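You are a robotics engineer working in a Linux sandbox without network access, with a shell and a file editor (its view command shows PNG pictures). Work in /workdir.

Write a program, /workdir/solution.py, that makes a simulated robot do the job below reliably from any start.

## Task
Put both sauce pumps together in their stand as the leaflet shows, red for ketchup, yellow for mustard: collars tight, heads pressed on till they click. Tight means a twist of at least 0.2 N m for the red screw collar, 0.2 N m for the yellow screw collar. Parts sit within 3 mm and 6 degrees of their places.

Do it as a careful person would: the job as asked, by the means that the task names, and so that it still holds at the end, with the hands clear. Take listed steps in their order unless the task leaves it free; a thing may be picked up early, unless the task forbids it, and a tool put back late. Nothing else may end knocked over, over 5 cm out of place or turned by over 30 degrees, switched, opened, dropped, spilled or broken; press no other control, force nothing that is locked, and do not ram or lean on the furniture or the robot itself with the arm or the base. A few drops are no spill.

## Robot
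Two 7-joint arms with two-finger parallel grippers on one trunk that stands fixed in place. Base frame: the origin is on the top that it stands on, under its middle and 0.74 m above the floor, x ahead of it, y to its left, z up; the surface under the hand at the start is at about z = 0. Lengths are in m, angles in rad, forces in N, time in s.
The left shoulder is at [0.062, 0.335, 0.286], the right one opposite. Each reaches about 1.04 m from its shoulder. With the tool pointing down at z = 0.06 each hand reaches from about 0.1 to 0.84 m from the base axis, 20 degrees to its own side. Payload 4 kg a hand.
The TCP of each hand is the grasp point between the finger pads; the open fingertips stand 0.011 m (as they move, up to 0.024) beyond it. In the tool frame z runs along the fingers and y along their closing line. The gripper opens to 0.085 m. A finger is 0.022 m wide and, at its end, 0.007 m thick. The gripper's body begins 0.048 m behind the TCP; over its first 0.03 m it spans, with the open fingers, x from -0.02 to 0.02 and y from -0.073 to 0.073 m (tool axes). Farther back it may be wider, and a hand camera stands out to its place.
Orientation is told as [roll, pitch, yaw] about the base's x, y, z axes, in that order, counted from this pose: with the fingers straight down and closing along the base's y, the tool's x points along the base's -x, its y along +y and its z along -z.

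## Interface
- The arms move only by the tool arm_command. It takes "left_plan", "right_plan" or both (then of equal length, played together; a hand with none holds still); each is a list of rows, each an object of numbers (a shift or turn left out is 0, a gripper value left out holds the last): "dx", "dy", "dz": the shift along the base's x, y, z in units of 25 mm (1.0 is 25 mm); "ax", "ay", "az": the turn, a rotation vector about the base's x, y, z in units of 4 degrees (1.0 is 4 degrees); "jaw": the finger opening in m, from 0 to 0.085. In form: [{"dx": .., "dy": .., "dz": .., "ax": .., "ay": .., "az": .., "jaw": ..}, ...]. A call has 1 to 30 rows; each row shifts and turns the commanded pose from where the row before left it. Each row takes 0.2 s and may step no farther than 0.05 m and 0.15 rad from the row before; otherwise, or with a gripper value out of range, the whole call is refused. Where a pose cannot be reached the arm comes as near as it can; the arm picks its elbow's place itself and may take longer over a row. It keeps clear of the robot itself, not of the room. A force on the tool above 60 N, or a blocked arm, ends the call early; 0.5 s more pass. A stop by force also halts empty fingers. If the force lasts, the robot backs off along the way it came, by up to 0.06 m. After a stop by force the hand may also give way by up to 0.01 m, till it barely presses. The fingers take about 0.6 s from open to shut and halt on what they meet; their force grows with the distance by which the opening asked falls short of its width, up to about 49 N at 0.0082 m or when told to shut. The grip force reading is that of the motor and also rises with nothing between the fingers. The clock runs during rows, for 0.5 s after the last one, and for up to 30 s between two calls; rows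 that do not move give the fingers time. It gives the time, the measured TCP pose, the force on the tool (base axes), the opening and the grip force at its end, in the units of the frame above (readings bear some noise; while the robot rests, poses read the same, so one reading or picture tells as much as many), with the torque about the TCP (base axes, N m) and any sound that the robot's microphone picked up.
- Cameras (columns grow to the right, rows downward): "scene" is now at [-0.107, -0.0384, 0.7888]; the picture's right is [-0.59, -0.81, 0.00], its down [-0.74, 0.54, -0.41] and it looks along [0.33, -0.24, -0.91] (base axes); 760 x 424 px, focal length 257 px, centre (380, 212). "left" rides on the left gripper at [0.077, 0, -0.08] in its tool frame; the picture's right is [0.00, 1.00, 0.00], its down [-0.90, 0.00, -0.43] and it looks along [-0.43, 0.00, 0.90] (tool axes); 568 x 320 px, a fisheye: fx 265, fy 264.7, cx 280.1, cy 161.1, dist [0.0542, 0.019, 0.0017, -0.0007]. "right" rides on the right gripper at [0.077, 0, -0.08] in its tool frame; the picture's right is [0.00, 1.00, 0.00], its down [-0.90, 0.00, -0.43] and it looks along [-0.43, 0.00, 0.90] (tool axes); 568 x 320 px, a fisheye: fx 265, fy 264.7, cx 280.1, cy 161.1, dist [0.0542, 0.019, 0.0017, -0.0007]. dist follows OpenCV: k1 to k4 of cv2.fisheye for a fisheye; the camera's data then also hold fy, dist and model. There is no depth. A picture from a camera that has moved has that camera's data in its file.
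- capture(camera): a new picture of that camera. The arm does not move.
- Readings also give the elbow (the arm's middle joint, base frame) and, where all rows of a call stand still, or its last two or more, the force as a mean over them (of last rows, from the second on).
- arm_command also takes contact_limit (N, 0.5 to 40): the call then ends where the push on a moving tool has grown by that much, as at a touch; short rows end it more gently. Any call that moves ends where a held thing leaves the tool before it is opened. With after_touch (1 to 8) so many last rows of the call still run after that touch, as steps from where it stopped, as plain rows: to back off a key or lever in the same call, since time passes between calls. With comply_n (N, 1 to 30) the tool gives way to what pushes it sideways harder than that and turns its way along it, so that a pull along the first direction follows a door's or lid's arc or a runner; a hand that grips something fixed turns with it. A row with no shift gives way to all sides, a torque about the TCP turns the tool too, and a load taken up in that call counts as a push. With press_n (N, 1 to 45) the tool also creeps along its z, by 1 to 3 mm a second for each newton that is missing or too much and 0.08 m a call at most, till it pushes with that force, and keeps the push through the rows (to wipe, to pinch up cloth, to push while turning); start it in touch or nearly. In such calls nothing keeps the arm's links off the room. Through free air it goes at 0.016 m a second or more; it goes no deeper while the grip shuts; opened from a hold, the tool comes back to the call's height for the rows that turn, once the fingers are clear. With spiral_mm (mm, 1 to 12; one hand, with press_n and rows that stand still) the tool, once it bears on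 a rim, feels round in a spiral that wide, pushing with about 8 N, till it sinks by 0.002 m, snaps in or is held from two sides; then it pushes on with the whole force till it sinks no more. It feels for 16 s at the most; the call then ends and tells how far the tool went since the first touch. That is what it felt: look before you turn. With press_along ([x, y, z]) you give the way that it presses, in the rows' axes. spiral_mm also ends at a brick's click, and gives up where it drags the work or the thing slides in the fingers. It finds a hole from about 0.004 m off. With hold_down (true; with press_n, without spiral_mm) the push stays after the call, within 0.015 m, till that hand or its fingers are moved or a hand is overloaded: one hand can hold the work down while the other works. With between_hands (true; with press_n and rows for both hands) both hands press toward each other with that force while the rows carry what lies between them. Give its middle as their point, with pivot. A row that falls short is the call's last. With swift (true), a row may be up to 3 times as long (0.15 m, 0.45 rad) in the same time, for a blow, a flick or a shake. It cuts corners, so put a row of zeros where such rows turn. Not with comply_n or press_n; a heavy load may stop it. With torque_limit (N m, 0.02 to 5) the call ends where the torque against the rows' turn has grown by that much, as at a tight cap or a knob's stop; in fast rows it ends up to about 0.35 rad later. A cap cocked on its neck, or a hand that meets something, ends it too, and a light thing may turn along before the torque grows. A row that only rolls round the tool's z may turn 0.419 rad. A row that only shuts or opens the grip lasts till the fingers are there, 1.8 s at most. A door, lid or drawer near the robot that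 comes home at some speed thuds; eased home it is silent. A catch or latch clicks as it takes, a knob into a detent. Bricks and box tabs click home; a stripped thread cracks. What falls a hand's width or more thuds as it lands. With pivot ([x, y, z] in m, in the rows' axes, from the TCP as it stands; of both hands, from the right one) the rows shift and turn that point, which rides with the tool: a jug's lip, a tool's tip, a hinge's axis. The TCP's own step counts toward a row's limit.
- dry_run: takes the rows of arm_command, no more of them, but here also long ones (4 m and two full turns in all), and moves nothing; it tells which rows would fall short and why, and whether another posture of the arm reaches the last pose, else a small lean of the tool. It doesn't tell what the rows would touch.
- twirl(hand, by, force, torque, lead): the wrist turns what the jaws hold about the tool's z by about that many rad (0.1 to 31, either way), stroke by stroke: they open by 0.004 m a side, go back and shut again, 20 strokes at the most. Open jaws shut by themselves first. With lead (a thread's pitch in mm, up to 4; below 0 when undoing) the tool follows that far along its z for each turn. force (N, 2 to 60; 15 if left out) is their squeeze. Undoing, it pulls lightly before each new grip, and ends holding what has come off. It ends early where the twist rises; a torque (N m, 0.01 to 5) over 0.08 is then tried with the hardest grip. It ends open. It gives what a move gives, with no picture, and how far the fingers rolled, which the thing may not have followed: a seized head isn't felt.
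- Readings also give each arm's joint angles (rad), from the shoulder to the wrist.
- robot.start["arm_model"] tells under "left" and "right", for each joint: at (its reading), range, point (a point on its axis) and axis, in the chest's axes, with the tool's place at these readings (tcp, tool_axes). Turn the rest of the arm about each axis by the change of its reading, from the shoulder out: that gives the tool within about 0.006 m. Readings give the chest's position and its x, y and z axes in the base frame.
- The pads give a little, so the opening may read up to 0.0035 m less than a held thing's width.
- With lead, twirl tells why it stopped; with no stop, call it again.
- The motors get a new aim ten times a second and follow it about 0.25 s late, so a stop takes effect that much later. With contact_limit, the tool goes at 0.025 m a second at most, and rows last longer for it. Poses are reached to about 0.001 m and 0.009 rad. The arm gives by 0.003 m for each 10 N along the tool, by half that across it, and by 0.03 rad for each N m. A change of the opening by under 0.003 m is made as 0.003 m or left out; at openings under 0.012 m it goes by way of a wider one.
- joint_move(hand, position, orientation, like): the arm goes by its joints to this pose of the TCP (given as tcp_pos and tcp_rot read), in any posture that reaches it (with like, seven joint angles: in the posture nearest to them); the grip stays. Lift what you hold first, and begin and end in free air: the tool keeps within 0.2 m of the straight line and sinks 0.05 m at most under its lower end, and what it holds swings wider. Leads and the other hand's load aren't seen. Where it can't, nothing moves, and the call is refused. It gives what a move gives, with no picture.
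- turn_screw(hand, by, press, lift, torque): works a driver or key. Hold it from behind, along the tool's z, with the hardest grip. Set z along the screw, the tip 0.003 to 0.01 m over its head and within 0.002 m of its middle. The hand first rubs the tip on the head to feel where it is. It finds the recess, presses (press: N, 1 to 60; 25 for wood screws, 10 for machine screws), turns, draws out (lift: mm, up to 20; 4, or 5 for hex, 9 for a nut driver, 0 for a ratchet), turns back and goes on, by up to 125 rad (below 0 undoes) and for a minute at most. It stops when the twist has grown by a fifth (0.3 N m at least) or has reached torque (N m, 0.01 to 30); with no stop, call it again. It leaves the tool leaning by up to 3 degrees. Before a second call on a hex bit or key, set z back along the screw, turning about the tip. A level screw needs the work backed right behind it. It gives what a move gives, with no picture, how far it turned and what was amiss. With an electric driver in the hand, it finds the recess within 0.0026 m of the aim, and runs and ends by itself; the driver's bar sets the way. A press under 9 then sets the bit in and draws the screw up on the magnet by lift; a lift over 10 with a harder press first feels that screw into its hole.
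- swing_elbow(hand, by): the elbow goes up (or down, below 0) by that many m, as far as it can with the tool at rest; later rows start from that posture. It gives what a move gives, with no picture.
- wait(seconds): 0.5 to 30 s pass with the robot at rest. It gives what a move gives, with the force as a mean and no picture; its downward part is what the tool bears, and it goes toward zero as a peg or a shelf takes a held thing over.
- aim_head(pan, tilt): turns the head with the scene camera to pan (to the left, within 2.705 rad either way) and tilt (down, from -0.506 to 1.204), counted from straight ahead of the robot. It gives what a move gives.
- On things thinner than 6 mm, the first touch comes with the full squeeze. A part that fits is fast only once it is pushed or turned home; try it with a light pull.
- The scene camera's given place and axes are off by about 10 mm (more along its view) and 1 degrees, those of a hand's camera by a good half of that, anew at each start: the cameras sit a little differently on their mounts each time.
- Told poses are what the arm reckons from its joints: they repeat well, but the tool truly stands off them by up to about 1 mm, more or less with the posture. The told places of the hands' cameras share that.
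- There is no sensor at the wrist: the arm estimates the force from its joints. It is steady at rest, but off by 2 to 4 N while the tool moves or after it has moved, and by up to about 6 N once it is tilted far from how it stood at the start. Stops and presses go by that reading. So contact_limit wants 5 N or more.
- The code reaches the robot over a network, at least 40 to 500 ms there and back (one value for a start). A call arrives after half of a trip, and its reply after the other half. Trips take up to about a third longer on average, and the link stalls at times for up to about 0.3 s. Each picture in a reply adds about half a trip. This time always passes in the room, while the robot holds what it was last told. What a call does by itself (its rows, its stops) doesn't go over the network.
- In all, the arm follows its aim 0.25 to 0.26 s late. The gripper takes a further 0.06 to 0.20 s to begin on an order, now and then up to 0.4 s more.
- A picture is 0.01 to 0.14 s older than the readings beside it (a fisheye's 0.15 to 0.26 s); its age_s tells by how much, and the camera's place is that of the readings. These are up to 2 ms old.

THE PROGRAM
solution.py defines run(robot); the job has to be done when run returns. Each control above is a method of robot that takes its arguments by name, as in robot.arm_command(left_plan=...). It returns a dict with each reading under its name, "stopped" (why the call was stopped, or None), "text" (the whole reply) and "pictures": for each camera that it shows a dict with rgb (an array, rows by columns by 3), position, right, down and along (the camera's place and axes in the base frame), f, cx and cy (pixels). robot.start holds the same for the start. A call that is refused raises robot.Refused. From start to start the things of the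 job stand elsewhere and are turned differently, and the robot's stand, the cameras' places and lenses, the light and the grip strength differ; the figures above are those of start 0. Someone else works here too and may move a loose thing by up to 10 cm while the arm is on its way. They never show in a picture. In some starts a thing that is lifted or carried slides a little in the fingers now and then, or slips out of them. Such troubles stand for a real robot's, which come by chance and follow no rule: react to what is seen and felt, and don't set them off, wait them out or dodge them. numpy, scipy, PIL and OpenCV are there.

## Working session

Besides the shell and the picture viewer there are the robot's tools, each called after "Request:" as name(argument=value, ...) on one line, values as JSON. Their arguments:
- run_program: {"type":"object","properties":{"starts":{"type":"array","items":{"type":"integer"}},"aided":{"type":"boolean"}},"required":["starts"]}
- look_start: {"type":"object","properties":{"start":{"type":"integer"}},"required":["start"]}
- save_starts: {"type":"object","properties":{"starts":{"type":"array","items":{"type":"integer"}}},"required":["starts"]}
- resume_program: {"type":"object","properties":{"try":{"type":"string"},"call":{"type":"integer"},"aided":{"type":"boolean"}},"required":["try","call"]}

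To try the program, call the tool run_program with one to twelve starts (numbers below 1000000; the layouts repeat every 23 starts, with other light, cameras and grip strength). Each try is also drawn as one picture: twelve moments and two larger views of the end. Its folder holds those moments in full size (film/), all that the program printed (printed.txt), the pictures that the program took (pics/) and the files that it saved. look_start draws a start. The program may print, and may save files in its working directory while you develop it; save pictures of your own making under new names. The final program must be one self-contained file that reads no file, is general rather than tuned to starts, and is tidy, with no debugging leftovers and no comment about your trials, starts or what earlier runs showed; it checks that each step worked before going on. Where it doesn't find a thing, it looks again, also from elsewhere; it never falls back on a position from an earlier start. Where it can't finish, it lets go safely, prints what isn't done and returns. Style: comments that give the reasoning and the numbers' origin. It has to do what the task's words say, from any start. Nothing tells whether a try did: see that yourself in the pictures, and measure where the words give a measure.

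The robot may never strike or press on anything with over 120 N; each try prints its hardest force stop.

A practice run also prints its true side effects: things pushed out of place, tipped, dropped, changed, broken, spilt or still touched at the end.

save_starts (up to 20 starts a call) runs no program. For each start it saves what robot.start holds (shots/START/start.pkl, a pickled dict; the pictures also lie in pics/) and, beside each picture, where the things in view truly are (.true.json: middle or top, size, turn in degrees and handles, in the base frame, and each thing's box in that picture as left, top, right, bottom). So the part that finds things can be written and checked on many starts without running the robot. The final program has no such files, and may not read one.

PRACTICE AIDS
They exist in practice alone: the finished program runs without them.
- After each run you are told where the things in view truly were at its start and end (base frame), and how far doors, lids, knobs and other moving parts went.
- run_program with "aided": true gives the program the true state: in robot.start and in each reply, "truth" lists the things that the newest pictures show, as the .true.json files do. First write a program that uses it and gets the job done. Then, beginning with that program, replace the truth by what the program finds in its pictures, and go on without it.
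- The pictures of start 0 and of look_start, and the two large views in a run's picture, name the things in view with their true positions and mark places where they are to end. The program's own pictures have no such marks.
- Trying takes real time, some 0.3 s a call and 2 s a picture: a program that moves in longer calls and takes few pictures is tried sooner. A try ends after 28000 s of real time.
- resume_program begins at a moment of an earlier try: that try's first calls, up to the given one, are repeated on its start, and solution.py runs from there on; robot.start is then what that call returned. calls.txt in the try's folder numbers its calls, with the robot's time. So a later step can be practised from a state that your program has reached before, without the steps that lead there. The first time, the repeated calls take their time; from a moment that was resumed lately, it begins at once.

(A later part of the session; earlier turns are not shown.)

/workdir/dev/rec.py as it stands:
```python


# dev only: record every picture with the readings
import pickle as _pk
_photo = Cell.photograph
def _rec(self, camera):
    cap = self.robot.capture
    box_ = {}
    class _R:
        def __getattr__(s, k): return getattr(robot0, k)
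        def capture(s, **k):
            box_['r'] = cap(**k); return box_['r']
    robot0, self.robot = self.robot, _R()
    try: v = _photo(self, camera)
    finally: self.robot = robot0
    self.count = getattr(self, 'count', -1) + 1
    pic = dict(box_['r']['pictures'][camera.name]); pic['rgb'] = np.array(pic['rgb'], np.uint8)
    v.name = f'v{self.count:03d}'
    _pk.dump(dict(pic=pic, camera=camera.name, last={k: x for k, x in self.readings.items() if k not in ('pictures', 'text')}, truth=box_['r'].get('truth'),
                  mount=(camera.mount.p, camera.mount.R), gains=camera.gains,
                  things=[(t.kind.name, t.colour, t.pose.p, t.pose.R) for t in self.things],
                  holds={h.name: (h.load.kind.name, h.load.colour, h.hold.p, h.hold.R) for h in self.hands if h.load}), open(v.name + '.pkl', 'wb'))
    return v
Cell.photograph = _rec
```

```bash
cd /workdir && for s in 173 178 183 181; do echo "== $s"; grep -A24 -m1 "INJECT" runs/026_start$s/log.txt | cut -c1-190; done; echo; grep -h -B1 -A8 " drag " runs/026_*/log.txt | cut -c1-170 | head -40
```

```text
== 173
255s #130 v33 INJECT drop at [206 -357 90] roll 29
259s #132 v33     arm_command {} STOP None HEARD thud [1.5 -0.2 0.3]
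259s #132 v33 TROUBLE the jar slipped out of the fingers
261s #134 v33 ===== red jar cpu 96
284s #148 v37 gather 1 wanted; lost | jar [182 -389 50] 0
284s #148 v37  take jar right [319 356 50] lean 15 cost 1 grip 2 open 78
297s #151 v38   review jar True 0.90/242 moved [-1.4 -0.9 -0.0] err[-1.4 -1.4 -0.0] tilt 0.0/0 yaw -4.1/-4.0
300s #154 v39   review jar True 0.85/245 moved [-0.3 0.9 -0.0] err[-1.7 -0.5 -0.0] tilt 0.0/0 yaw -4.0/-4.0
305s #158 v40   review jar True 0.81/225 moved [-0.1 0.4 -0.0] err[-1.8 -0.1 -0.0] tilt 0.0/0 yaw -4.1/-4.0
313s #165 v41   load 0.85/196 moved [0.0 1.3 0.3] [-0.1 0.1 -0.0] err[-1.1 -0.1 0.1] tilt 0.2/0 yaw -4.1/-4.0
313s #165 v41  taken, gap [58.0]
315s #166 v41 INJECT drop at [368 290 164] roll 25
318s #168 v41     arm_command {} STOP None HEARD thud [-0.8 0.1 -1.2]
318s #168 v41 TROUBLE the jar slipped out of the fingers
319s #169 v41 ===== red jar cpu 103
354s #184 v45 gather 1 wanted; lost | jar [255 264 29] 90
354s #184 v45  drag right [255 264 29] mouth [-0.81 0.59 0.00] lean 0 by [-10 0 0] -30
388s #193 v46   review jar True 0.71/116 moved [-0.7 -1.4 0.1] err[-1.1 -2.5 -0.0] tilt 90.0/90 yaw -36.2/143.0
392s #196 v47   review jar True 0.57/125 moved [-0.3 -0.9 -0.1] err[-1.4 -3.4 -0.1] tilt 90.0/90 yaw -36.1/143.0
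395s #200 v48   review jar True 0.59/106 moved [-0.2 -0.5 0.0] err[-1.6 -3.9 -0.0] tilt 90.0/90 yaw -35.9/143.0
398s #202 v48    push 12 F[-1.1 0.2 -1.1] M[-0.06 -0.27 0.11] moved [-0.1 0.6 -7.0] F [-2.2 -3.0 9.9]
401s #203 v48    push 12 F[-2.2 -3.0 9.9] M[0.19 -0.26 0.02] moved [-6.9 3.3 0.5] F [1.4 2.3 12.3]
406s #206 v48   dragged to [247 266 22]
451s #225 v52 gather 1 wanted; lost | jar [250 268 29] 90
451s #225 v52  take jar left [250 268 29] lean 75 cost 20 grip 21 open 12
== 178
271s #130 v35 INJECT drop at [402 181 89] roll -28
275s #132 v35     arm_command {} STOP None HEARD thud [-2.6 -2.5 -0.3]
275s #132 v35 TROUBLE the jar slipped out of the fingers
277s #134 v35 ===== red jar cpu 79
299s #146 v39 gather 1 wanted; lost | jar [425 352 29] 90
299s #146 v39  take jar left [425 352 29] lean 45 cost 6 grip 27 open 22
311s #149 v40   review jar True 0.64/216 moved [0.2 -1.0 0.0] err[0.2 -1.0 -0.0] tilt 90.0/90 yaw -112.9/-121.0
315s #152 v41   review jar True 0.80/138 moved [0.4 -0.8 0.0] err[0.6 -1.8 -0.0] tilt 90.0/90 yaw 67.3/-121.0
315s #152 v41 TROUBLE the jar lies otherwise than it seemed from afar
318s #153 v41 ===== red jar cpu 86
318s #153 v41  take jar left [426 350 29] lean 45 cost 8 grip 27 open 22
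325s #156 v42   review jar True 0.66/142 moved [-0.5 1.3 -0.0] err[0.0 -0.5 -0.0] tilt 89.9/90 yaw -112.8/-121.0
325s #156 v42 TROUBLE the jar lies otherwise than it seemed from afar
327s #157 v42 ===== red jar cpu 87
327s #157 v42  take jar left [425 352 29] lean 45 cost 8 grip 30 open 22
336s #160 v43   review jar True 0.84/133 moved [0.1 0.9 0.0] err[0.1 0.4 -0.0] tilt 90.0/90 yaw -112.9/-121.0
336s #160 v43 TROUBLE the jar lies otherwise than it seemed from afar
338s #161 v43 ===== red jar cpu 88
338s #161 v43  take jar right [425 352 29] lean 45 cost 7 grip 27 open 22
350s #166 v44   review jar True 0.70/157 moved [-0.5 -2.2 0.0] err[-0.4 -1.8 -0.0] tilt 90.0/90 yaw -113.2/-121.0
350s #166 v44 TROUBLE the jar lies otherwise than it seemed from afar
352s #167 v44 ===== red jar cpu 89
352s #167 v44  take jar left [425 350 29] lean 45 cost 8 grip 29 open 22
369s #172 v45   review jar True 0.80/143 moved [0.8 1.6 0.0] err[0.4 -0.2 -0.0] tilt 90.0/90 yaw 66.9/-121.0
369s #172 v45 TROUBLE the jar lies otherwise than it seemed from afar
== 183
291s #131 v33 INJECT drop at [759 -228 170] roll -23
294s #133 v33     arm_command {} STOP None HEARD thud [-1.7 1.9 -2.1]
294s #133 v33 TROUBLE the jar slipped out of the fingers
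296s #134 v33 ===== red jar cpu 98
318s #146 v37 gather 1 wanted; lost | jar [819 -157 50] 0
318s #146 v37  take jar right [819 -157 50] lean 15 cost 1 grip 5 open 78
339s #149 v38   review red collar False 0.00/56 moved [0.0 0.0 0.0] err[29.8 -29.4 -0.0] tilt 0.0/0
339s #149 v38   review spring False 0.14/32 moved [0.0 0.0 0.0] err[13.9 -6.9 -0.0] tilt 0.0/0
339s #149 v38   review jar True 0.93/194 moved [1.2 -0.9 0.1] err[0.2 -1.3 -0.0] tilt 0.0/0 yaw 112.5/112.0
339s #149 v38 TROUBLE the red collar and the spring is not where it was
339s #149 v38 ===== red jar cpu 110
364s #161 v42 gather 2 wanted; lost | red collar [714 -97 12] 0 | spring [673 -87 20] 0
364s #161 v42  take jar right [820 -158 50] lean 15 cost 1 grip 5 open 78
377s #164 v43   review jar True 0.91/222 moved [0.0 -0.0 -0.0] err[0.3 -1.3 -0.0] tilt 0.0/0 yaw 112.3/112.0
381s #167 v44   review jar True 0.90/226 moved [-0.8 -0.4 -0.0] err[-0.5 -1.7 -0.0] tilt 0.0/0 yaw 112.2/112.0
387s #171 v45   review jar True 0.86/226 moved [-0.2 -0.2 0.0] err[-0.7 -1.8 -0.0] tilt 0.0/0 yaw 112.3/112.0
396s #177 v46   load 0.86/191 moved [0.0 0.4 0.2] [0.1 0.1 0.1] err[-0.5 -1.1 -0.6] tilt 0.3/0 yaw 112.2/112.0
396s #177 v46  taken, gap [58.0]
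396s #177 v46  leave jar at stand [531 -108 6] lean 15 drop 0
404s #181 v47   load 0.82/190 moved [0.2 0.2 0.2] [0.1 0.1 -0.0] err[-1.0 -1.4 -0.4] tilt 0.3/0 yaw 135.0/135.0
404s #181 v47   host stand 0.86/129 moved [-0.3 -0.3 0.0] 0.0 
408s #184 v48   load 0.87/192 moved [-0.0 -0.1 0.1] [0.0 0.1 -0.0] err[-1.1 -0.9 -0.4] tilt 0.4/0 yaw 135.1/135.0
408s #184 v48   host stand 0.93/135 moved [-0.3 -0.4 0.0] 0.0 
424s #192 v48   tip_in True to [-0.1 0.1 0.8] [0.0 0.1 -0.1] F [-1.4 -0.2 1.6] M [0.05 0.00 -0.04]
438s #201 v50   inspect jar [0.2 -1.0 -1.2][-0.1 -0.1 -0.4] err[-1.3 -0.2 -1.4] tilt 0.2/0 yaw 134.6/135.0
== 181
297s #134 v35 INJECT drop at [120 56 90] roll 27
300s #136 v35     arm_command {} STOP None HEARD thud [-0.8 -1.2 0.0]
300s #136 v35 TROUBLE the jar slipped out of the fingers
303s #138 v35 ===== red jar cpu 107
321s #150 v39 gather 1 wanted; lost | jar [199 96 39] 90
321s #150 v39  drag left [199 96 39] mouth [-0.83 0.56 0.00] lean 13 by [50 -87 0] 0
362s #152 v39 TROUBLE joint_move was refused: it found no way there; nothing moved
362s #152 v39     refused right from [-0.984 0.356 3.049 1.374 -1.630 -1.957 -0.436] to [-2.679 1.195 2.411 1.154 0.327 1.249 -2.163] other [-0.138 -0.180 0.665 1.672 0.202 1.096 -2.539]
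392s #162 v40   review jar True 0.87/118 moved [0.6 0.1 -1.2] err[1.1 0.7 -3.0] tilt 90.4/90 yaw -47.7/-124.0
396s #165 v41   review jar True 0.79/128 moved [0.0 -0.1 1.4] err[1.1 0.6 -1.6] tilt 90.1/90 yaw -46.7/-124.0
401s #169 v42   review jar True 0.78/105 moved [0.1 0.1 0.5] err[1.2 0.7 -1.1] tilt 89.8/90 yaw -46.0/-124.0
404s #171 v42    push 12 F[-0.3 -1.2 0.8] M[0.18 -0.10 0.02] moved [0.3 -0.3 -6.4] F [0.2 0.8 8.7]
407s #172 v42    push 12 F[0.2 0.8 8.7] M[0.12 -0.01 0.07] moved [49.9 -85.3 -5.7] F [-2.3 3.3 11.2]
412s #175 v42   dragged to [250 11 28]
429s #187 v46 gather 1 wanted; lost | jar [232 37 33] 96
429s #187 v46  drag left [232 37 33] mouth [-0.99 0.05 -0.11] lean 6 by [20 -52 -0] -30
464s #190 v47   review jar True 0.91/140 moved [0.5 0.2 -1.4] err[0.1 0.6 -3.3] tilt 96.7/83 yaw -2.7/177.0
468s #193 v48   review jar True 0.85/148 moved [-0.0 0.0 1.0] err[0.1 0.7 -2.2] tilt 96.7/83 yaw -3.2/177.0
473s #197 v49   review jar True 0.87/130 moved [-0.1 0.1 0.2] err[-0.1 0.8 -2.0] tilt 96.7/83 yaw -3.1/177.0
476s #199 v49    push 12 F[0.8 -0.1 1.1] M[0.00 0.12 0.08] moved [-0.4 -0.1 -5.4] F [0.5 1.8 11.6]
481s #200 v49    push 12 F[0.5 1.8 11.6] M[0.05 0.11 -0.04] moved [22.9 -48.1 -3.3] F [1.6 2.5 14.2]
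487s #203 v49   dragged to [254 -13 24]
509s #215 v53 gather 1 wanted; lost | jar [251 -14 29] 90
509s #215 v53  take barrel left [368 -19 57] lean 0 cost 0 grip 0 open 54
523s #218 v54   review barrel True 0.90/59 moved [-1.5 0.5 -0.0] err[-0.6 0.9 -0.5] tilt 0.0/0

354s #184 v45 gather 1 wanted; lost | jar [255 264 29] 90
354s #184 v45  drag right [255 264 29] mouth [-0.81 0.59 0.00] lean 0 by [-10 0 0] -30
388s #193 v46   review jar True 0.71/116 moved [-0.7 -1.4 0.1] err[-1.1 -2.5 -0.0] tilt 90.0/90 yaw -36.2/143.0
392s #196 v47   review jar True 0.57/125 moved [-0.3 -0.9 -0.1] err[-1.4 -3.4 -0.1] tilt 90.0/90 yaw -36.1/143.0
395s #200 v48   review jar True 0.59/106 moved [-0.2 -0.5 0.0] err[-1.6 -3.9 -0.0] tilt 90.0/90 yaw -35.9/143.0
398s #202 v48    push 12 F[-1.1 0.2 -1.1] M[-0.06 -0.27 0.11] moved [-0.1 0.6 -7.0] F [-2.2 -3.0 9.9]
401s #203 v48    push 12 F[-2.2 -3.0 9.9] M[0.19 -0.26 0.02] moved [-6.9 3.3 0.5] F [1.4 2.3 12.3]
406s #206 v48   dragged to [247 266 22]
451s #225 v52 gather 1 wanted; lost | jar [250 268 29] 90
451s #225 v52  take jar left [250 268 29] lean 75 cost 20 grip 21 open 12
--
321s #150 v39 gather 1 wanted; lost | jar [199 96 39] 90
321s #150 v39  drag left [199 96 39] mouth [-0.83 0.56 0.00] lean 13 by [50 -87 0] 0
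362s #152 v39 TROUBLE joint_move was refused: it found no way there; nothing moved
362s #152 v39     refused right from [-0.984 0.356 3.049 1.374 -1.630 -1.957 -0.436] to [-2.679 1.195 2.411 1.154 0.327 1.249 -2.163] other [-0.138 -0.180 0.665 1.672 0.2
392s #162 v40   review jar True 0.87/118 moved [0.6 0.1 -1.2] err[1.1 0.7 -3.0] tilt 90.4/90 yaw -47.7/-124.0
396s #165 v41   review jar True 0.79/128 moved [0.0 -0.1 1.4] err[1.1 0.6 -1.6] tilt 90.1/90 yaw -46.7/-124.0
401s #169 v42   review jar True 0.78/105 moved [0.1 0.1 0.5] err[1.2 0.7 -1.1] tilt 89.8/90 yaw -46.0/-124.0
404s #171 v42    push 12 F[-0.3 -1.2 0.8] M[0.18 -0.10 0.02] moved [0.3 -0.3 -6.4] F [0.2 0.8 8.7]
407s #172 v42    push 12 F[0.2 0.8 8.7] M[0.12 -0.01 0.07] moved [49.9 -85.3 -5.7] F [-2.3 3.3 11.2]
412s #175 v42   dragged to [250 11 28]
429s #187 v46 gather 1 wanted; lost | jar [232 37 33] 96
429s #187 v46  drag left [232 37 33] mouth [-0.99 0.05 -0.11] lean 6 by [20 -52 -0] -30
464s #190 v47   review jar True 0.91/140 moved [0.5 0.2 -1.4] err[0.1 0.6 -3.3] tilt 96.7/83 yaw -2.7/177.0
468s #193 v48   review jar True 0.85/148 moved [-0.0 0.0 1.0] err[0.1 0.7 -2.2] tilt 96.7/83 yaw -3.2/177.0
473s #197 v49   review jar True 0.87/130 moved [-0.1 0.1 0.2] err[-0.1 0.8 -2.0] tilt 96.7/83 yaw -3.1/177.0
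476s #199 v49    push 12 F[0.8 -0.1 1.1] M[0.00 0.12 0.08] moved [-0.4 -0.1 -5.4] F [0.5 1.8 11.6]
481s #200 v49    push 12 F[0.5 1.8 11.6] M[0.05 0.11 -0.04] moved [22.9 -48.1 -3.3] F [1.6 2.5 14.2]
487s #203 v49   dragged to [254 -13 24]
509s #215 v53 gather 1 wanted; lost | jar [251 -14 29] 90
509s #215 v53  take barrel left [368 -19 57] lean 0 cost 0 grip 0 open 54
--
603s #258 v61 ===== red jar cpu 187
603s #258 v61  drag left [248 -14 29] mouth [-0.86 0.50 0.00] lean 20 by [30 0 0] 0
632s #266 v62   review jar True 0.60/99 moved [2.5 -1.0 -0.0] err[-0.2 0.5 -0.0] tilt 90.0/90 yaw -30.1/-30.0
636s #269 v63   review jar True 0.74/84 moved [0.4 0.3 -0.0] err[0.3 0.8 -0.0] tilt 90.0/90 yaw -30.8/-30.0
641s #273 v64   review jar True 0.81/74 moved [-0.0 0.1 0.0] err[0.3 0.9 -0.0] tilt 90.0/90 yaw -30.8/-30.0
644s #275 v64    push 12 F[-0.1 0.0 1.7] M[-0.07 0.06 -0.13] moved [-0.4 -0.1 -7.0] F [-1.0 -0.5 7.4]
645s #276 v64    push 12 F[-1.0 -0.5 7.4] M[0.17 0.00 -0.11] moved [28.6 -1.0 -0.1] F [-5.1 -1.1 11.7]
650s #279 v64   dragged to [279 -16 22]
```

```bash
cd /workdir && wc -l src/*.py && cat dev/build.sh
```

```text
   110 src/00_head.py
   140 src/10_solids.py
   100 src/20_view.py
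    84 src/30_things.py
    49 src/35_parts.py
   145 src/40_arm.py
   155 src/50_fit.py
   260 src/55_find.py
   305 src/60_hand.py
   362 src/65_plan.py
   205 src/70_counter.py
   599 src/80_job.py
  2514 total
#!/bin/bash
# build.sh [final]  -> solution.py with (or without) the dev recorder and log
cd /workdir; if [ "$1" = final ]; then cat src/*.py > solution.py; else cat src/*.py dev/rec.py dev/log.py $2 > solution.py; fi; python3 -m py_compile solution.py && wc -l solution.py
```

```bash
cd /workdir && cat src/00_head.py src/10_solids.py src/20_view.py
```

```text
"""Assemble two sauce pumps in their stand."""
import contextlib
import copy
import functools
import itertools

import cv2
import numpy as np
from scipy import ndimage
from scipy.spatial import Delaunay, cKDTree
from scipy.spatial.distance import cdist
from scipy.spatial.transform import Rotation

MM = 1e-3
DEG = np.pi / 180
EX, EY, EZ = np.eye(3)
TOOL_DOWN = np.diag([-1.0, 1.0, -1.0])  # the tool's axes at roll = pitch = yaw = 0
HANDS = ("left", "right")


# ---------------------------------------------------------------- small maths

def unit(v):
    v = np.asarray(v, float)
    return v / (np.linalg.norm(v, axis=-1, keepdims=True) + 1e-12)


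def turn(vector):
    return Rotation.from_rotvec(vector).as_matrix()


def turn_vector(matrix):
    return Rotation.from_matrix(matrix).as_rotvec()


def turn_onto(a, b):
    """The smallest rotation that takes direction a to direction b."""
    axis = np.cross(a, b)
    if np.linalg.norm(axis) < 1e-9:
        axis = np.cross(a, [0.6, 0.8, 0.0] if abs(a[2]) > 0.5 else EZ)
    return turn(unit(axis) * np.arccos(np.clip(unit(a) @ unit(b), -1, 1)))


def roll_pitch_yaw(R):
    """Angles about the base's x, y and z; the roll makes up for whatever yaw is taken at a right-angled pitch."""
    yaw = np.arctan2(R[1, 0], R[0, 0])
    R = turn(-yaw * EZ) @ R
    return [float(np.arctan2(-R[1, 2], R[1, 1])), float(np.arctan2(-R[2, 0], R[0, 0])), float(yaw)]


def orthonormal(matrix):
    u, _, vt = np.linalg.svd(matrix)
    return u @ vt


class Pose:
    """A rigid placement: origin p and axes (the columns of R)."""

    def __init__(self, p=(0, 0, 0), R=None):
        self.p = np.array(p, float)
        self.R = np.eye(3) if R is None else np.array(R, float)

    @staticmethod
    def flat(x, y, z=0.0, yaw=0.0):
        return Pose((x, y, z), turn(EZ * yaw))

    def __call__(self, points):
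        return np.asarray(points, float) @ self.R.T + self.p

    def __matmul__(self, other):
        return Pose(self(other.p), self.R @ other.R)

    def local(self, points):
        return (np.asarray(points, float) - self.p) @ self.R

    def inverse(self):
        return Pose(-self.p @ self.R, self.R.T)

    def shifted(self, by):
        return Pose(self.p + by, self.R)

    def turned(self, vector, about=None):
        about = self.p if about is None else about
        R = turn(vector)
        return Pose(about + R @ (self.p - about), R @ self.R)

    def towards(self, other, share):
        R = turn(share * turn_vector(other.R @ self.R.T)) @ self.R
        return Pose(self.p + share * (other.p - self.p), R)

    def apart(self, other):
        """Distance and angle to another pose."""
        return np.linalg.norm(other.p - self.p), np.linalg.norm(turn_vector(other.R @ self.R.T))

    @property
    def axis(self):
        return self.R[:, 2]

    @property
    def tilt(self):
        return np.arccos(np.clip(self.R[2, 2], -1, 1))

    @property
    def lies(self):
        return abs(self.R[2, 2]) < 0.5

    @property
    def yaw(self):
        return np.arctan2(self.R[1, 0] - self.R[0, 1], self.R[0, 0] + self.R[1, 1])


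# ---------------------------------------------------------------- solids

SLABS = np.transpose([EX, EY, EZ, EX + EY, EX - EY])  # the normals of a bevelled box's pairs of faces


class Solid:
    """A prism along its z with half widths a, b and corner radius r; a = b = r is a cylinder.

    `hole` is a solid cut out of it. `rims` names the outlines that show as edges in a
    picture: t(op), b(ottom), s(ides), or o for the outline of a sphere.
    """

    def __init__(self, a, b, r, z0, z1, at=None, hole=None, rims="tbs"):
        self.a, self.b, self.r, self.z0, self.z1 = a, b, r, z0, z1
        self.at, self.hole, self.rims = at or Pose(), hole, rims
        self.round = r >= max(a, b)

    def _distance(self, q):
        dx, dy = np.abs(q[..., 0]) - self.a + self.r, np.abs(q[..., 1]) - self.b + self.r
        side = np.hypot(dx.clip(0), dy.clip(0)) + np.maximum(dx, dy).clip(None, 0) - self.r
        dz = np.maximum(self.z0 - q[..., 2], q[..., 2] - self.z1)
        return np.hypot(side.clip(0), dz.clip(0)) + np.maximum(side, dz).clip(None, 0)

    def distance(self, points):
        """Signed distance to the material; an open hole is taken to run on beyond its mouth."""
        q = self.at.local(points)
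        d = self._distance(q)
        if self.hole:
            h = self.hole
            bore = Solid(h.a, h.b, h.r, h.z0 - (h.z0 <= self.z0), h.z1 + (h.z1 >= self.z1))
            inside = -bore._distance(q)
            d = np.where((d > 0) & (inside > 0), np.hypot(d, inside), np.maximum(d, inside))
        return d

    def _span(self, q, d):
        """Where the rays q + t d enter and leave the prism. Rounded corners count as bevelled."""
        bevel = self.a + self.b - self.r * (not self.round)
        start, way = q @ SLABS, d @ SLABS + 1e-12
        t0 = (np.array([-self.a, -self.b, self.z0, -bevel, -bevel]) - start) / way
        t1 = (np.array([self.a, self.b, self.z1, bevel, bevel]) - start) / way
        enter, leave = np.minimum(t0, t1).max(-1), np.maximum(t0, t1).min(-1)
        if self.round:
            dd = d[..., 0] ** 2 + d[..., 1] ** 2 + 1e-18
            mid = -(q[..., 0] * d[..., 0] + q[..., 1] * d[..., 1]) / dd
            half = np.sqrt((mid ** 2 - (q[..., 0] ** 2 + q[..., 1] ** 2 - self.a ** 2) / dd).clip(0))
            enter, leave = np.maximum(enter, mid - half), np.minimum(leave, mid + half)
        return enter, leave

    def crossed(self, points, eye):
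        """The length of material on the way from each point to the eye."""
        q = self.at.local(points)
        d = self.at.local(eye) - q
        far = np.linalg.norm(d, axis=-1)
        d = d / far[..., None]
        enter, leave = self._span(q, d)
        enter, leave = enter.clip(0), np.minimum(leave, far)
        length = (leave - enter).clip(0) * (self.rims != "o")
        if self.hole:
            h0, h1 = self.hole._span(q, d)
            length = length - (np.minimum(leave, h1) - np.maximum(enter, h0)).clip(0)
        return length

    @functools.lru_cache(maxsize=None)
    def outline(self, step):
        """Points round the cross-section, about `step` apart, and their outward normals, both at z = 0."""
        points, normals = [], []
        a, b = self.a - self.r, self.b - self.r
        for k, (sx, sy) in enumerate(((1, 1), (-1, 1), (-1, -1), (1, -1))):
            n = max(int(1.57 * self.r / step + 0.5), 3 * self.round)
            angle = (k + (np.arange(n) + 0.5) / max(n, 1)) * np.pi / 2
            arc = np.outer(np.cos(angle), EX) + np.outer(np.sin(angle), EY)
            points.append([sx * a, sy * b, 0] + self.r * arc)
            normals.append(arc)
            n = int(2 * (b if k % 2 else a) / step + 0.37)
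            normal, half = (sx * EX, b * EY) if k % 2 else (sy * EY, a * EX)
            points.append(normal * [self.a, self.b, 0] + np.outer((2 * np.arange(n) + 1) / max(n, 1) - 1, half))
            normals.append(np.tile(normal, (n, 1)))
        return np.vstack(points), np.vstack(normals)

    def skin(self, step):
        """Points spread over the outer wall."""
        heights = np.linspace(self.z0, self.z1, int((self.z1 - self.z0) / step) + 2)
        return self.at(np.vstack([self.outline(step)[0] + z * EZ for z in heights]))

    def edges(self, eye, step, is_hole=False):
        """What shows as an edge from the eye: points, tangents, outward normals and whether an end face lies inside."""
        eye = self.at.local(eye)
        ring, normal = self.outline(step)
        around, normal = np.cross(EZ, normal), -normal if is_hole else normal
        found = [(np.zeros((0, 3)), EZ, EZ, False)]
        if "o" in self.rims:
            middle = EZ * (self.z0 + self.z1) / 2
            face = turn_onto(EZ, unit(eye - middle)).T
            found.append((middle + ring @ face, around @ face, normal @ face, False))
        if "t" in self.rims:
            found.append((ring + self.z1 * EZ, around, normal, eye[2] > self.z1))
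        if "b" in self.rims:
            found.append((ring + self.z0 * EZ, around, normal, False))
        if "s" in self.rims:
            n = int((self.z1 - self.z0) / step + 0.37)
            line = np.outer(self.z0 + (self.z1 - self.z0) * (np.arange(n) + 0.5) / max(n, 1), EZ)
            found += [(foot + line, EZ, outward, False) for foot, outward in self._side_lines(eye * [1, 1, 0])]
        found = [(p, np.broadcast_to(t, p.shape), np.broadcast_to(n, p.shape), np.full(len(p), lit))
                 for p, t, n, lit in found]
        if self.hole:
            found.append(self.hole.edges(eye, step, True))
        points, tangents, normals, lit = map(np.concatenate, zip(*found))
        return self.at(points), tangents @ self.at.R.T, normals @ self.at.R.T, lit

    def _side_lines(self, eye):
        """The upright edges: sharp corners, or where the line of sight grazes a rounded one."""
        for sign in np.array([[1, 1, 0], [-1, 1, 0], [-1, -1, 0], [1, -1, 0]]):
            centre = sign * [self.a - self.r, self.b - self.r, 0]
            away = eye - centre
            if self.r == 0:
                yield centre, unit(sign)
            elif np.linalg.norm(away) > self.r:
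                for side in (-1, 1):
                    angle = np.arctan2(away[1], away[0]) + side * np.arccos(self.r / np.linalg.norm(away))
                    normal = np.array([np.cos(angle), np.sin(angle), 0])
                    if (normal * sign)[:2].min() > 0:
                        yield centre + self.r * normal, normal


def box(w, d, z0, z1, r=0.0, x=0.0, y=0.0, **more):
    """A box of width w and depth d, all in mm."""
    return Solid(w / 2 * MM, d / 2 * MM, r * MM, z0 * MM, z1 * MM, Pose((x * MM, y * MM, 0)), **more)


def cylinder(diameter, z0, z1, **more):
    return box(diameter, diameter, z0, z1, diameter / 2, **more)


def rod(diameter, start, end):
    way = np.subtract(end, start)
    solid = cylinder(diameter, 0, np.linalg.norm(way), rims="s")
    solid.at = Pose(np.multiply(start, MM), turn_onto(EZ, unit(way)))
    return solid


# ---------------------------------------------------------------- pictures

class Camera:
    """What is learnt about a camera: how it truly sits, relative to its told pose, and its colour cast."""

    def __init__(self, name):
        self.name, self.mount, self.gains = name, Pose(), np.ones(3, np.float32)


class View:
    """A picture with its camera, and the robot's bulk at that moment as spheres (rows of x, y, z, radius)."""

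    def __init__(self, picture, camera, bulk):
        self.camera, self.rgb, self.bulk = camera, np.asarray(picture["rgb"], np.uint8), bulk
        axes = np.array([picture["right"], picture["down"], picture["along"]]).T
        self.told = Pose(picture["position"], orthonormal(axes))
        self.focal = np.array([picture["f"], picture.get("fy", picture["f"])])
        self.centre = np.array([picture["cx"], picture["cy"]])
        self.fisheye = picture["dist"] if picture.get("model") == "fisheye" else None
        self.size = np.array(self.rgb.shape[1::-1])
        self.develop()

    def develop(self):
        """Apply what is known of the camera, and mask what the robot hides."""
        self.pose = self.told @ self.camera.mount
        self.smooth = cv2.GaussianBlur(self.rgb * self.camera.gains, (0, 0), 0.6)
        self.grey, self.masks = self.smooth.mean(2), {}
        self.free = np.ones(self.rgb.shape[:2], np.float32)
        q = self.pose.local(self.bulk[:, :3])
        far = np.linalg.norm(q, axis=1)
        ahead = (q[:, 2] > 0.2 * far) & (far > 1.3 * self.bulk[:, 3])
        radii = 1.1 * self.focal[0] * np.arcsin(self.bulk[ahead, 3] / far[ahead]) + 2  # a fisheye widens them
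        for pixel, radius in zip(self.project(self.bulk[ahead, :3]).round().astype(int).tolist(), radii):
            cv2.circle(self.free, pixel, int(radius), 0, -1)

    def _stretch(self, angle):
        k, a2 = self.fisheye, angle * angle
        return 1 + a2 * (k[0] + a2 * (k[1] + a2 * (k[2] + a2 * k[3])))

    def project(self, points):
        q = self.pose.local(points)
        if self.fisheye is None:
            return q[..., :2] / q[..., 2:].clip(1e-3) * self.focal + self.centre
        off = np.hypot(q[..., 0], q[..., 1]) + 1e-12
        angle = np.arctan2(off, q[..., 2]).clip(0, 1.6)
        return q[..., :2] * (angle * self._stretch(angle) / off)[..., None] * self.focal + self.centre

    def rays(self, pixels):
        m = (np.asarray(pixels, float) - self.centre) / self.focal
        off = np.linalg.norm(m, axis=-1) + 1e-12
        angle = np.arctan(off)
        if self.fisheye is not None:
            for _ in range(12):
                angle = off / self._stretch(angle)
        return np.concatenate([m * (np.sin(angle) / off)[..., None], np.cos(angle)[..., None]], -1) @ self.pose.R.T

    def on_level(self, pixels, z):
        """Where the rays of these pixels meet the level z."""
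        d = self.rays(pixels)
        return self.pose.p + d * ((z - self.pose.p[2]) / d[..., 2].clip(None, -1e-3))[..., None]

    def glitter(self):
        """A coil of wire has no outline, but its light and dark alternate: steps and single lines drop out of this."""
        wide, narrow = (cv2.getStructuringElement(cv2.MORPH_ELLIPSE, (size, size)) for size in (7, 5))
        swing = cv2.morphologyEx(self.grey, cv2.MORPH_CLOSE, wide) - cv2.morphologyEx(self.grey, cv2.MORPH_OPEN, wide)
        swing = cv2.morphologyEx(swing, cv2.MORPH_OPEN, narrow)
        return np.dstack([cv2.GaussianBlur(100 * np.tanh(swing / 25), (0, 0), 0.8)] * 3)

    def coloured(self, colour):
        if colour not in self.masks:
            mask = self.glitter[..., 0] / 100 if colour == "wire" else has_colour(self.smooth, colour)
            self.masks[colour] = mask.astype(np.float32)
        return self.masks[colour]

    def faces(self, thing):
        """Whether a thing may show in the picture. A coil seen along its axis doesn't glitter."""
        if thing.colour == "wire" and abs(unit(thing.middle - self.pose.p) @ thing.pose.axis) > np.cos(9 * DEG):
            return False
        q = self.pose.local(thing.middle)
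        border = 1.3 * self.focal[0] * thing.kind.radius / np.linalg.norm(q)
        return q[2] > 0 and (np.abs(self.project(thing.middle) - self.size / 2) < self.size / 2 + border).all()

    def pixel_size(self, point):
        return np.linalg.norm(point - self.pose.p) / self.focal[0]

    def shows(self, pixels, border=3):
        inside = ((pixels >= border) & (pixels <= self.size - 1 - border)).all(-1)
        return inside & (sample(self.free, pixels) > 0.99)


def sample(image, pixels):
    """Bilinear look-up of an array of pixel positions."""
    flat = np.asarray(pixels, np.float32).reshape(-1, 2)
    n, width = len(flat), 1024  # cv2.remap takes maps with sides under 32768
    flat = np.concatenate([flat, np.zeros((-n % width or width, 2), np.float32)]).reshape(-1, width, 2)
    values = cv2.remap(image, flat, None, cv2.INTER_LINEAR, borderMode=cv2.BORDER_REPLICATE)
    return values.reshape(-1, *image.shape[2:])[:n].reshape(*np.shape(pixels)[:-1], *image.shape[2:])
```

```bash
cd /workdir && cat src/30_things.py src/35_parts.py
```

```text
# ---------------------------------------------------------------- the things of the job

class Kind:
    """A shape. `symmetry` is how often it repeats in a turn about its z (0: it is round).

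    `ups` are the directions in it that point up in its other stable poses; `marks` are coloured patches.
    """

    def __init__(self, name, solids, symmetry=1, ups=(), marks=()):
        self.name, self.solids, self.symmetry, self.marks = name, solids, symmetry, marks
        self.skin = np.vstack([solid.skin(max(0.006, (solid.a + solid.b) / 8)) for solid in solids])
        self.core = np.array([solid.at((solid.z0 + solid.z1) / 2 * EZ) for solid in solids])
        self.middle = (self.skin.min(0) + self.skin.max(0)) / 2
        self.radius = np.linalg.norm(self.skin - self.middle, axis=1).max() + 0.005
        self.height = self.skin[:, 2].max()
        self.rests = [Pose(-(R @ self.middle) * [1, 1, 0] - (self.skin @ R[2]).min() * EZ, R)
                      for up in (EZ, *ups) for R in [turn_onto(unit(up), EZ)]]


class Thing:
    def __init__(self, kind, pose=None, colour=None):
        self.kind, self.pose, self.colour = kind, pose or Pose(), colour

    def __str__(self):
        return f"{self.colour} {self.kind.name}" if self.colour in SAUCES else self.kind.name

    def at(self, pose):
        return Thing(self.kind, pose, self.colour)

    @property
    def middle(self):
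        return self.pose(self.kind.middle)

    @property
    def marks(self):
        return [mark.at(self.pose @ mark.pose) for mark in self.kind.marks]

    @property
    def skin(self):
        return self.pose(self.kind.skin)

    @property
    def balls(self):
        return np.insert(self.skin, 3, 0.0, axis=1)

    def distance(self, points):
        q = self.pose.local(points)
        return np.min([solid.distance(q) for solid in self.kind.solids], 0)

    def crossed(self, points, eye):
        q, eye = self.pose.local(points), self.pose.local(eye)
        return sum(solid.crossed(q, eye) for solid in self.kind.solids)


def clearance(balls, things, floor=0.0, enough=0.06):
    """For each set of spheres (..., sphere, 4) the room to the counter and to the things, up to `enough`."""
    centres, radii = balls[..., :3], balls[..., 3]
    room = np.minimum(centres[..., 2] - radii - floor, enough)
    low, high = centres.reshape(-1, 3).min(0), centres.reshape(-1, 3).max(0)
    for thing in things:
        middle, reach = thing.middle, thing.kind.radius + enough
        if np.linalg.norm(middle - middle.clip(low, high)) < reach + radii.max():
            near = ((centres - middle) ** 2).sum(-1) < (reach + radii) ** 2
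            room[near] = np.minimum(room[near], thing.distance(centres[near]) - radii[near])
    return room.min(-1)


def placed(balls, pose):
    """Spheres given in a frame that has this pose."""
    return np.column_stack([pose(balls[:, :3]), balls[:, 3]])


def carried(balls, p, R):
    """Spheres given in a moving frame, for each of its positions p and axes R."""
    centres = balls[:, :3] @ R.transpose(0, 2, 1) + p[:, None]
    return np.dstack([centres, np.tile(balls[:, 3], (len(p), 1))])


SAUCES = ("red", "yellow")

# The mast of the head camera stands at the origin and leans back.
MAST = Thing(Kind("mast", [cylinder(125, 0, 120), box(260, 80, 0, 900, x=-80)]))


def patch(colour, x, width, low, high, frame):
    """A coloured rectangle on the -y face of this frame; in mm."""
    return Thing(Kind("patch", [box(width, high - low, 0, 0.1, x=x, y=(low + high) / 2, rims="t")]),
                 frame @ Pose(R=turn(90 * DEG * EX)), colour)


# The shapes, in mm, as measured in close pictures. A part's frame has its foot at the origin and z up.
# The stand's x runs along the row of bays; its labels face -y, the red one on the bay at -x.
BAY_X = {"red": -52, "yellow": 52}
STAND = Kind("stand", [box(228, 138, 0, 6, rims="t"),
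                       *(box(66, 118, 6, 60.3, x=x, hole=box(60.4, 112.4, 6, 60.3, rims="t")) for x in BAY_X.values()),
                       *(cylinder(10, 8.4, 8.6, x=x, y=y, rims="b") for x in (-103, 103) for y in (-58, 58))],
             marks=[patch(colour, x, 60, 13, 51, Pose((0, -0.0595, 0))) for colour, x in BAY_X.items()])
JAR = Kind("jar", [box(58, 110, 0, 100, 6, hole=box(53, 105, 2, 100, 4, rims="tb"))], 2, [EX, EY])
LID = Kind("lid", [box(52, 104, 0, 6, 4, hole=box(47, 99, 0, 6, rims=""), rims="b"),
                   box(58, 110, 6, 10, 5, hole=cylinder(28, 6, 10, rims="b"), rims="tb"),
                   cylinder(34, 10, 25, hole=cylinder(28, 10, 25, rims="t"), rims="ts")], 2, [-EZ])
BARREL = Kind("barrel", [cylinder(10, 0, 46, rims="bs"), cylinder(18, 44, 51, rims=""),
                         cylinder(26, 51, 110, hole=cylinder(20, 66, 110, rims=""), rims="s"),
                         cylinder(34, 110, 113, hole=cylinder(20, 110, 113, rims="t"), rims="t")], 0, [(0, 1, 0.07)])
BALL = Kind("ball", [cylinder(12, 0, 12, rims="o")], 0)
SPRING = Kind("spring", [cylinder(18, 0, 40)], 0, [EY])
PLUNGER = Kind("plunger", [cylinder(19, 1, 11), cylinder(10, 0, 66, rims="ts")], 0, [(0, 1, -0.07)])
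COLLAR = Kind("collar", [cylinder(45, 0, 18, hole=cylinder(37, 0, 16, rims="b")),
                         cylinder(19, 18, 24, hole=cylinder(11.4, 18, 24, rims="t"), rims="t")], 0, [EY, -EZ])
HEAD = Kind("head", [cylinder(26, 0, 25, hole=cylinder(11, 0, 12, rims="b"), rims="bs"), cylinder(35, 25, 30, rims="t"),
                     rod(7, (0, -13, 19), (0, -69, 19)), rod(7, (0, -69, 19), (0, -76, 6))],
            1, [(1, 0.14, 0.17), (-1, 0.14, 0.17), -EZ])  # on its side it rests on foot, cap and spout
PUMP = Kind("pump", [box(58, 110, 0, 104), cylinder(45, 104, 170)])  # the room that one takes before its head is on
# The two drying boards are mirror images: a socket for the barrel, one for the plunger, a peg, and the ball's tee.
BOARDS = [Kind("board", [box(160, 110, 0, 10, rims="t"),
                         box(28, 28, 10, 40, x=50 * side, y=25, hole=cylinder(10.4, 10, 40, rims="t")),
                         box(32, 32, 10, 22, x=-5 * side, y=25, hole=cylinder(20, 10, 22, rims="t")),
                         cylinder(11, 10, 25, x=-55 * side, y=25),
                         cylinder(10, 10, 22, x=50 * side, y=-30, rims="")]) for side in (1, -1)]
TEE, SOCKET = (50, -30, 21), (50, 25, 40)  # where the ball's foot rests, and the mouth of the barrel's socket
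SHEET = box(420, 4, 0, 303)
SHEET.at = Pose((0, -0.0945, 0.002), turn(-30 * DEG * EX))
LEAFLET = Kind("leaflet", [SHEET, box(420, 193, 0, 4, rims=""), box(340, 100, 4, 140, y=40, rims="")],
               marks=[patch(colour, x, 29, 18, 71, SHEET.at @ Pose((0, -0.0025, 0)))
                      for colour, x in (("red", 101), ("yellow", 149.5))])  # the two lids in its view from above


def on_boards(spot, things):
    """The boards among the things, each with this spot of it."""
    return [(thing, np.multiply(spot, (1 if thing.kind is BOARDS[0] else -1, 1, 1)))
            for thing in things if thing.kind in BOARDS]
```

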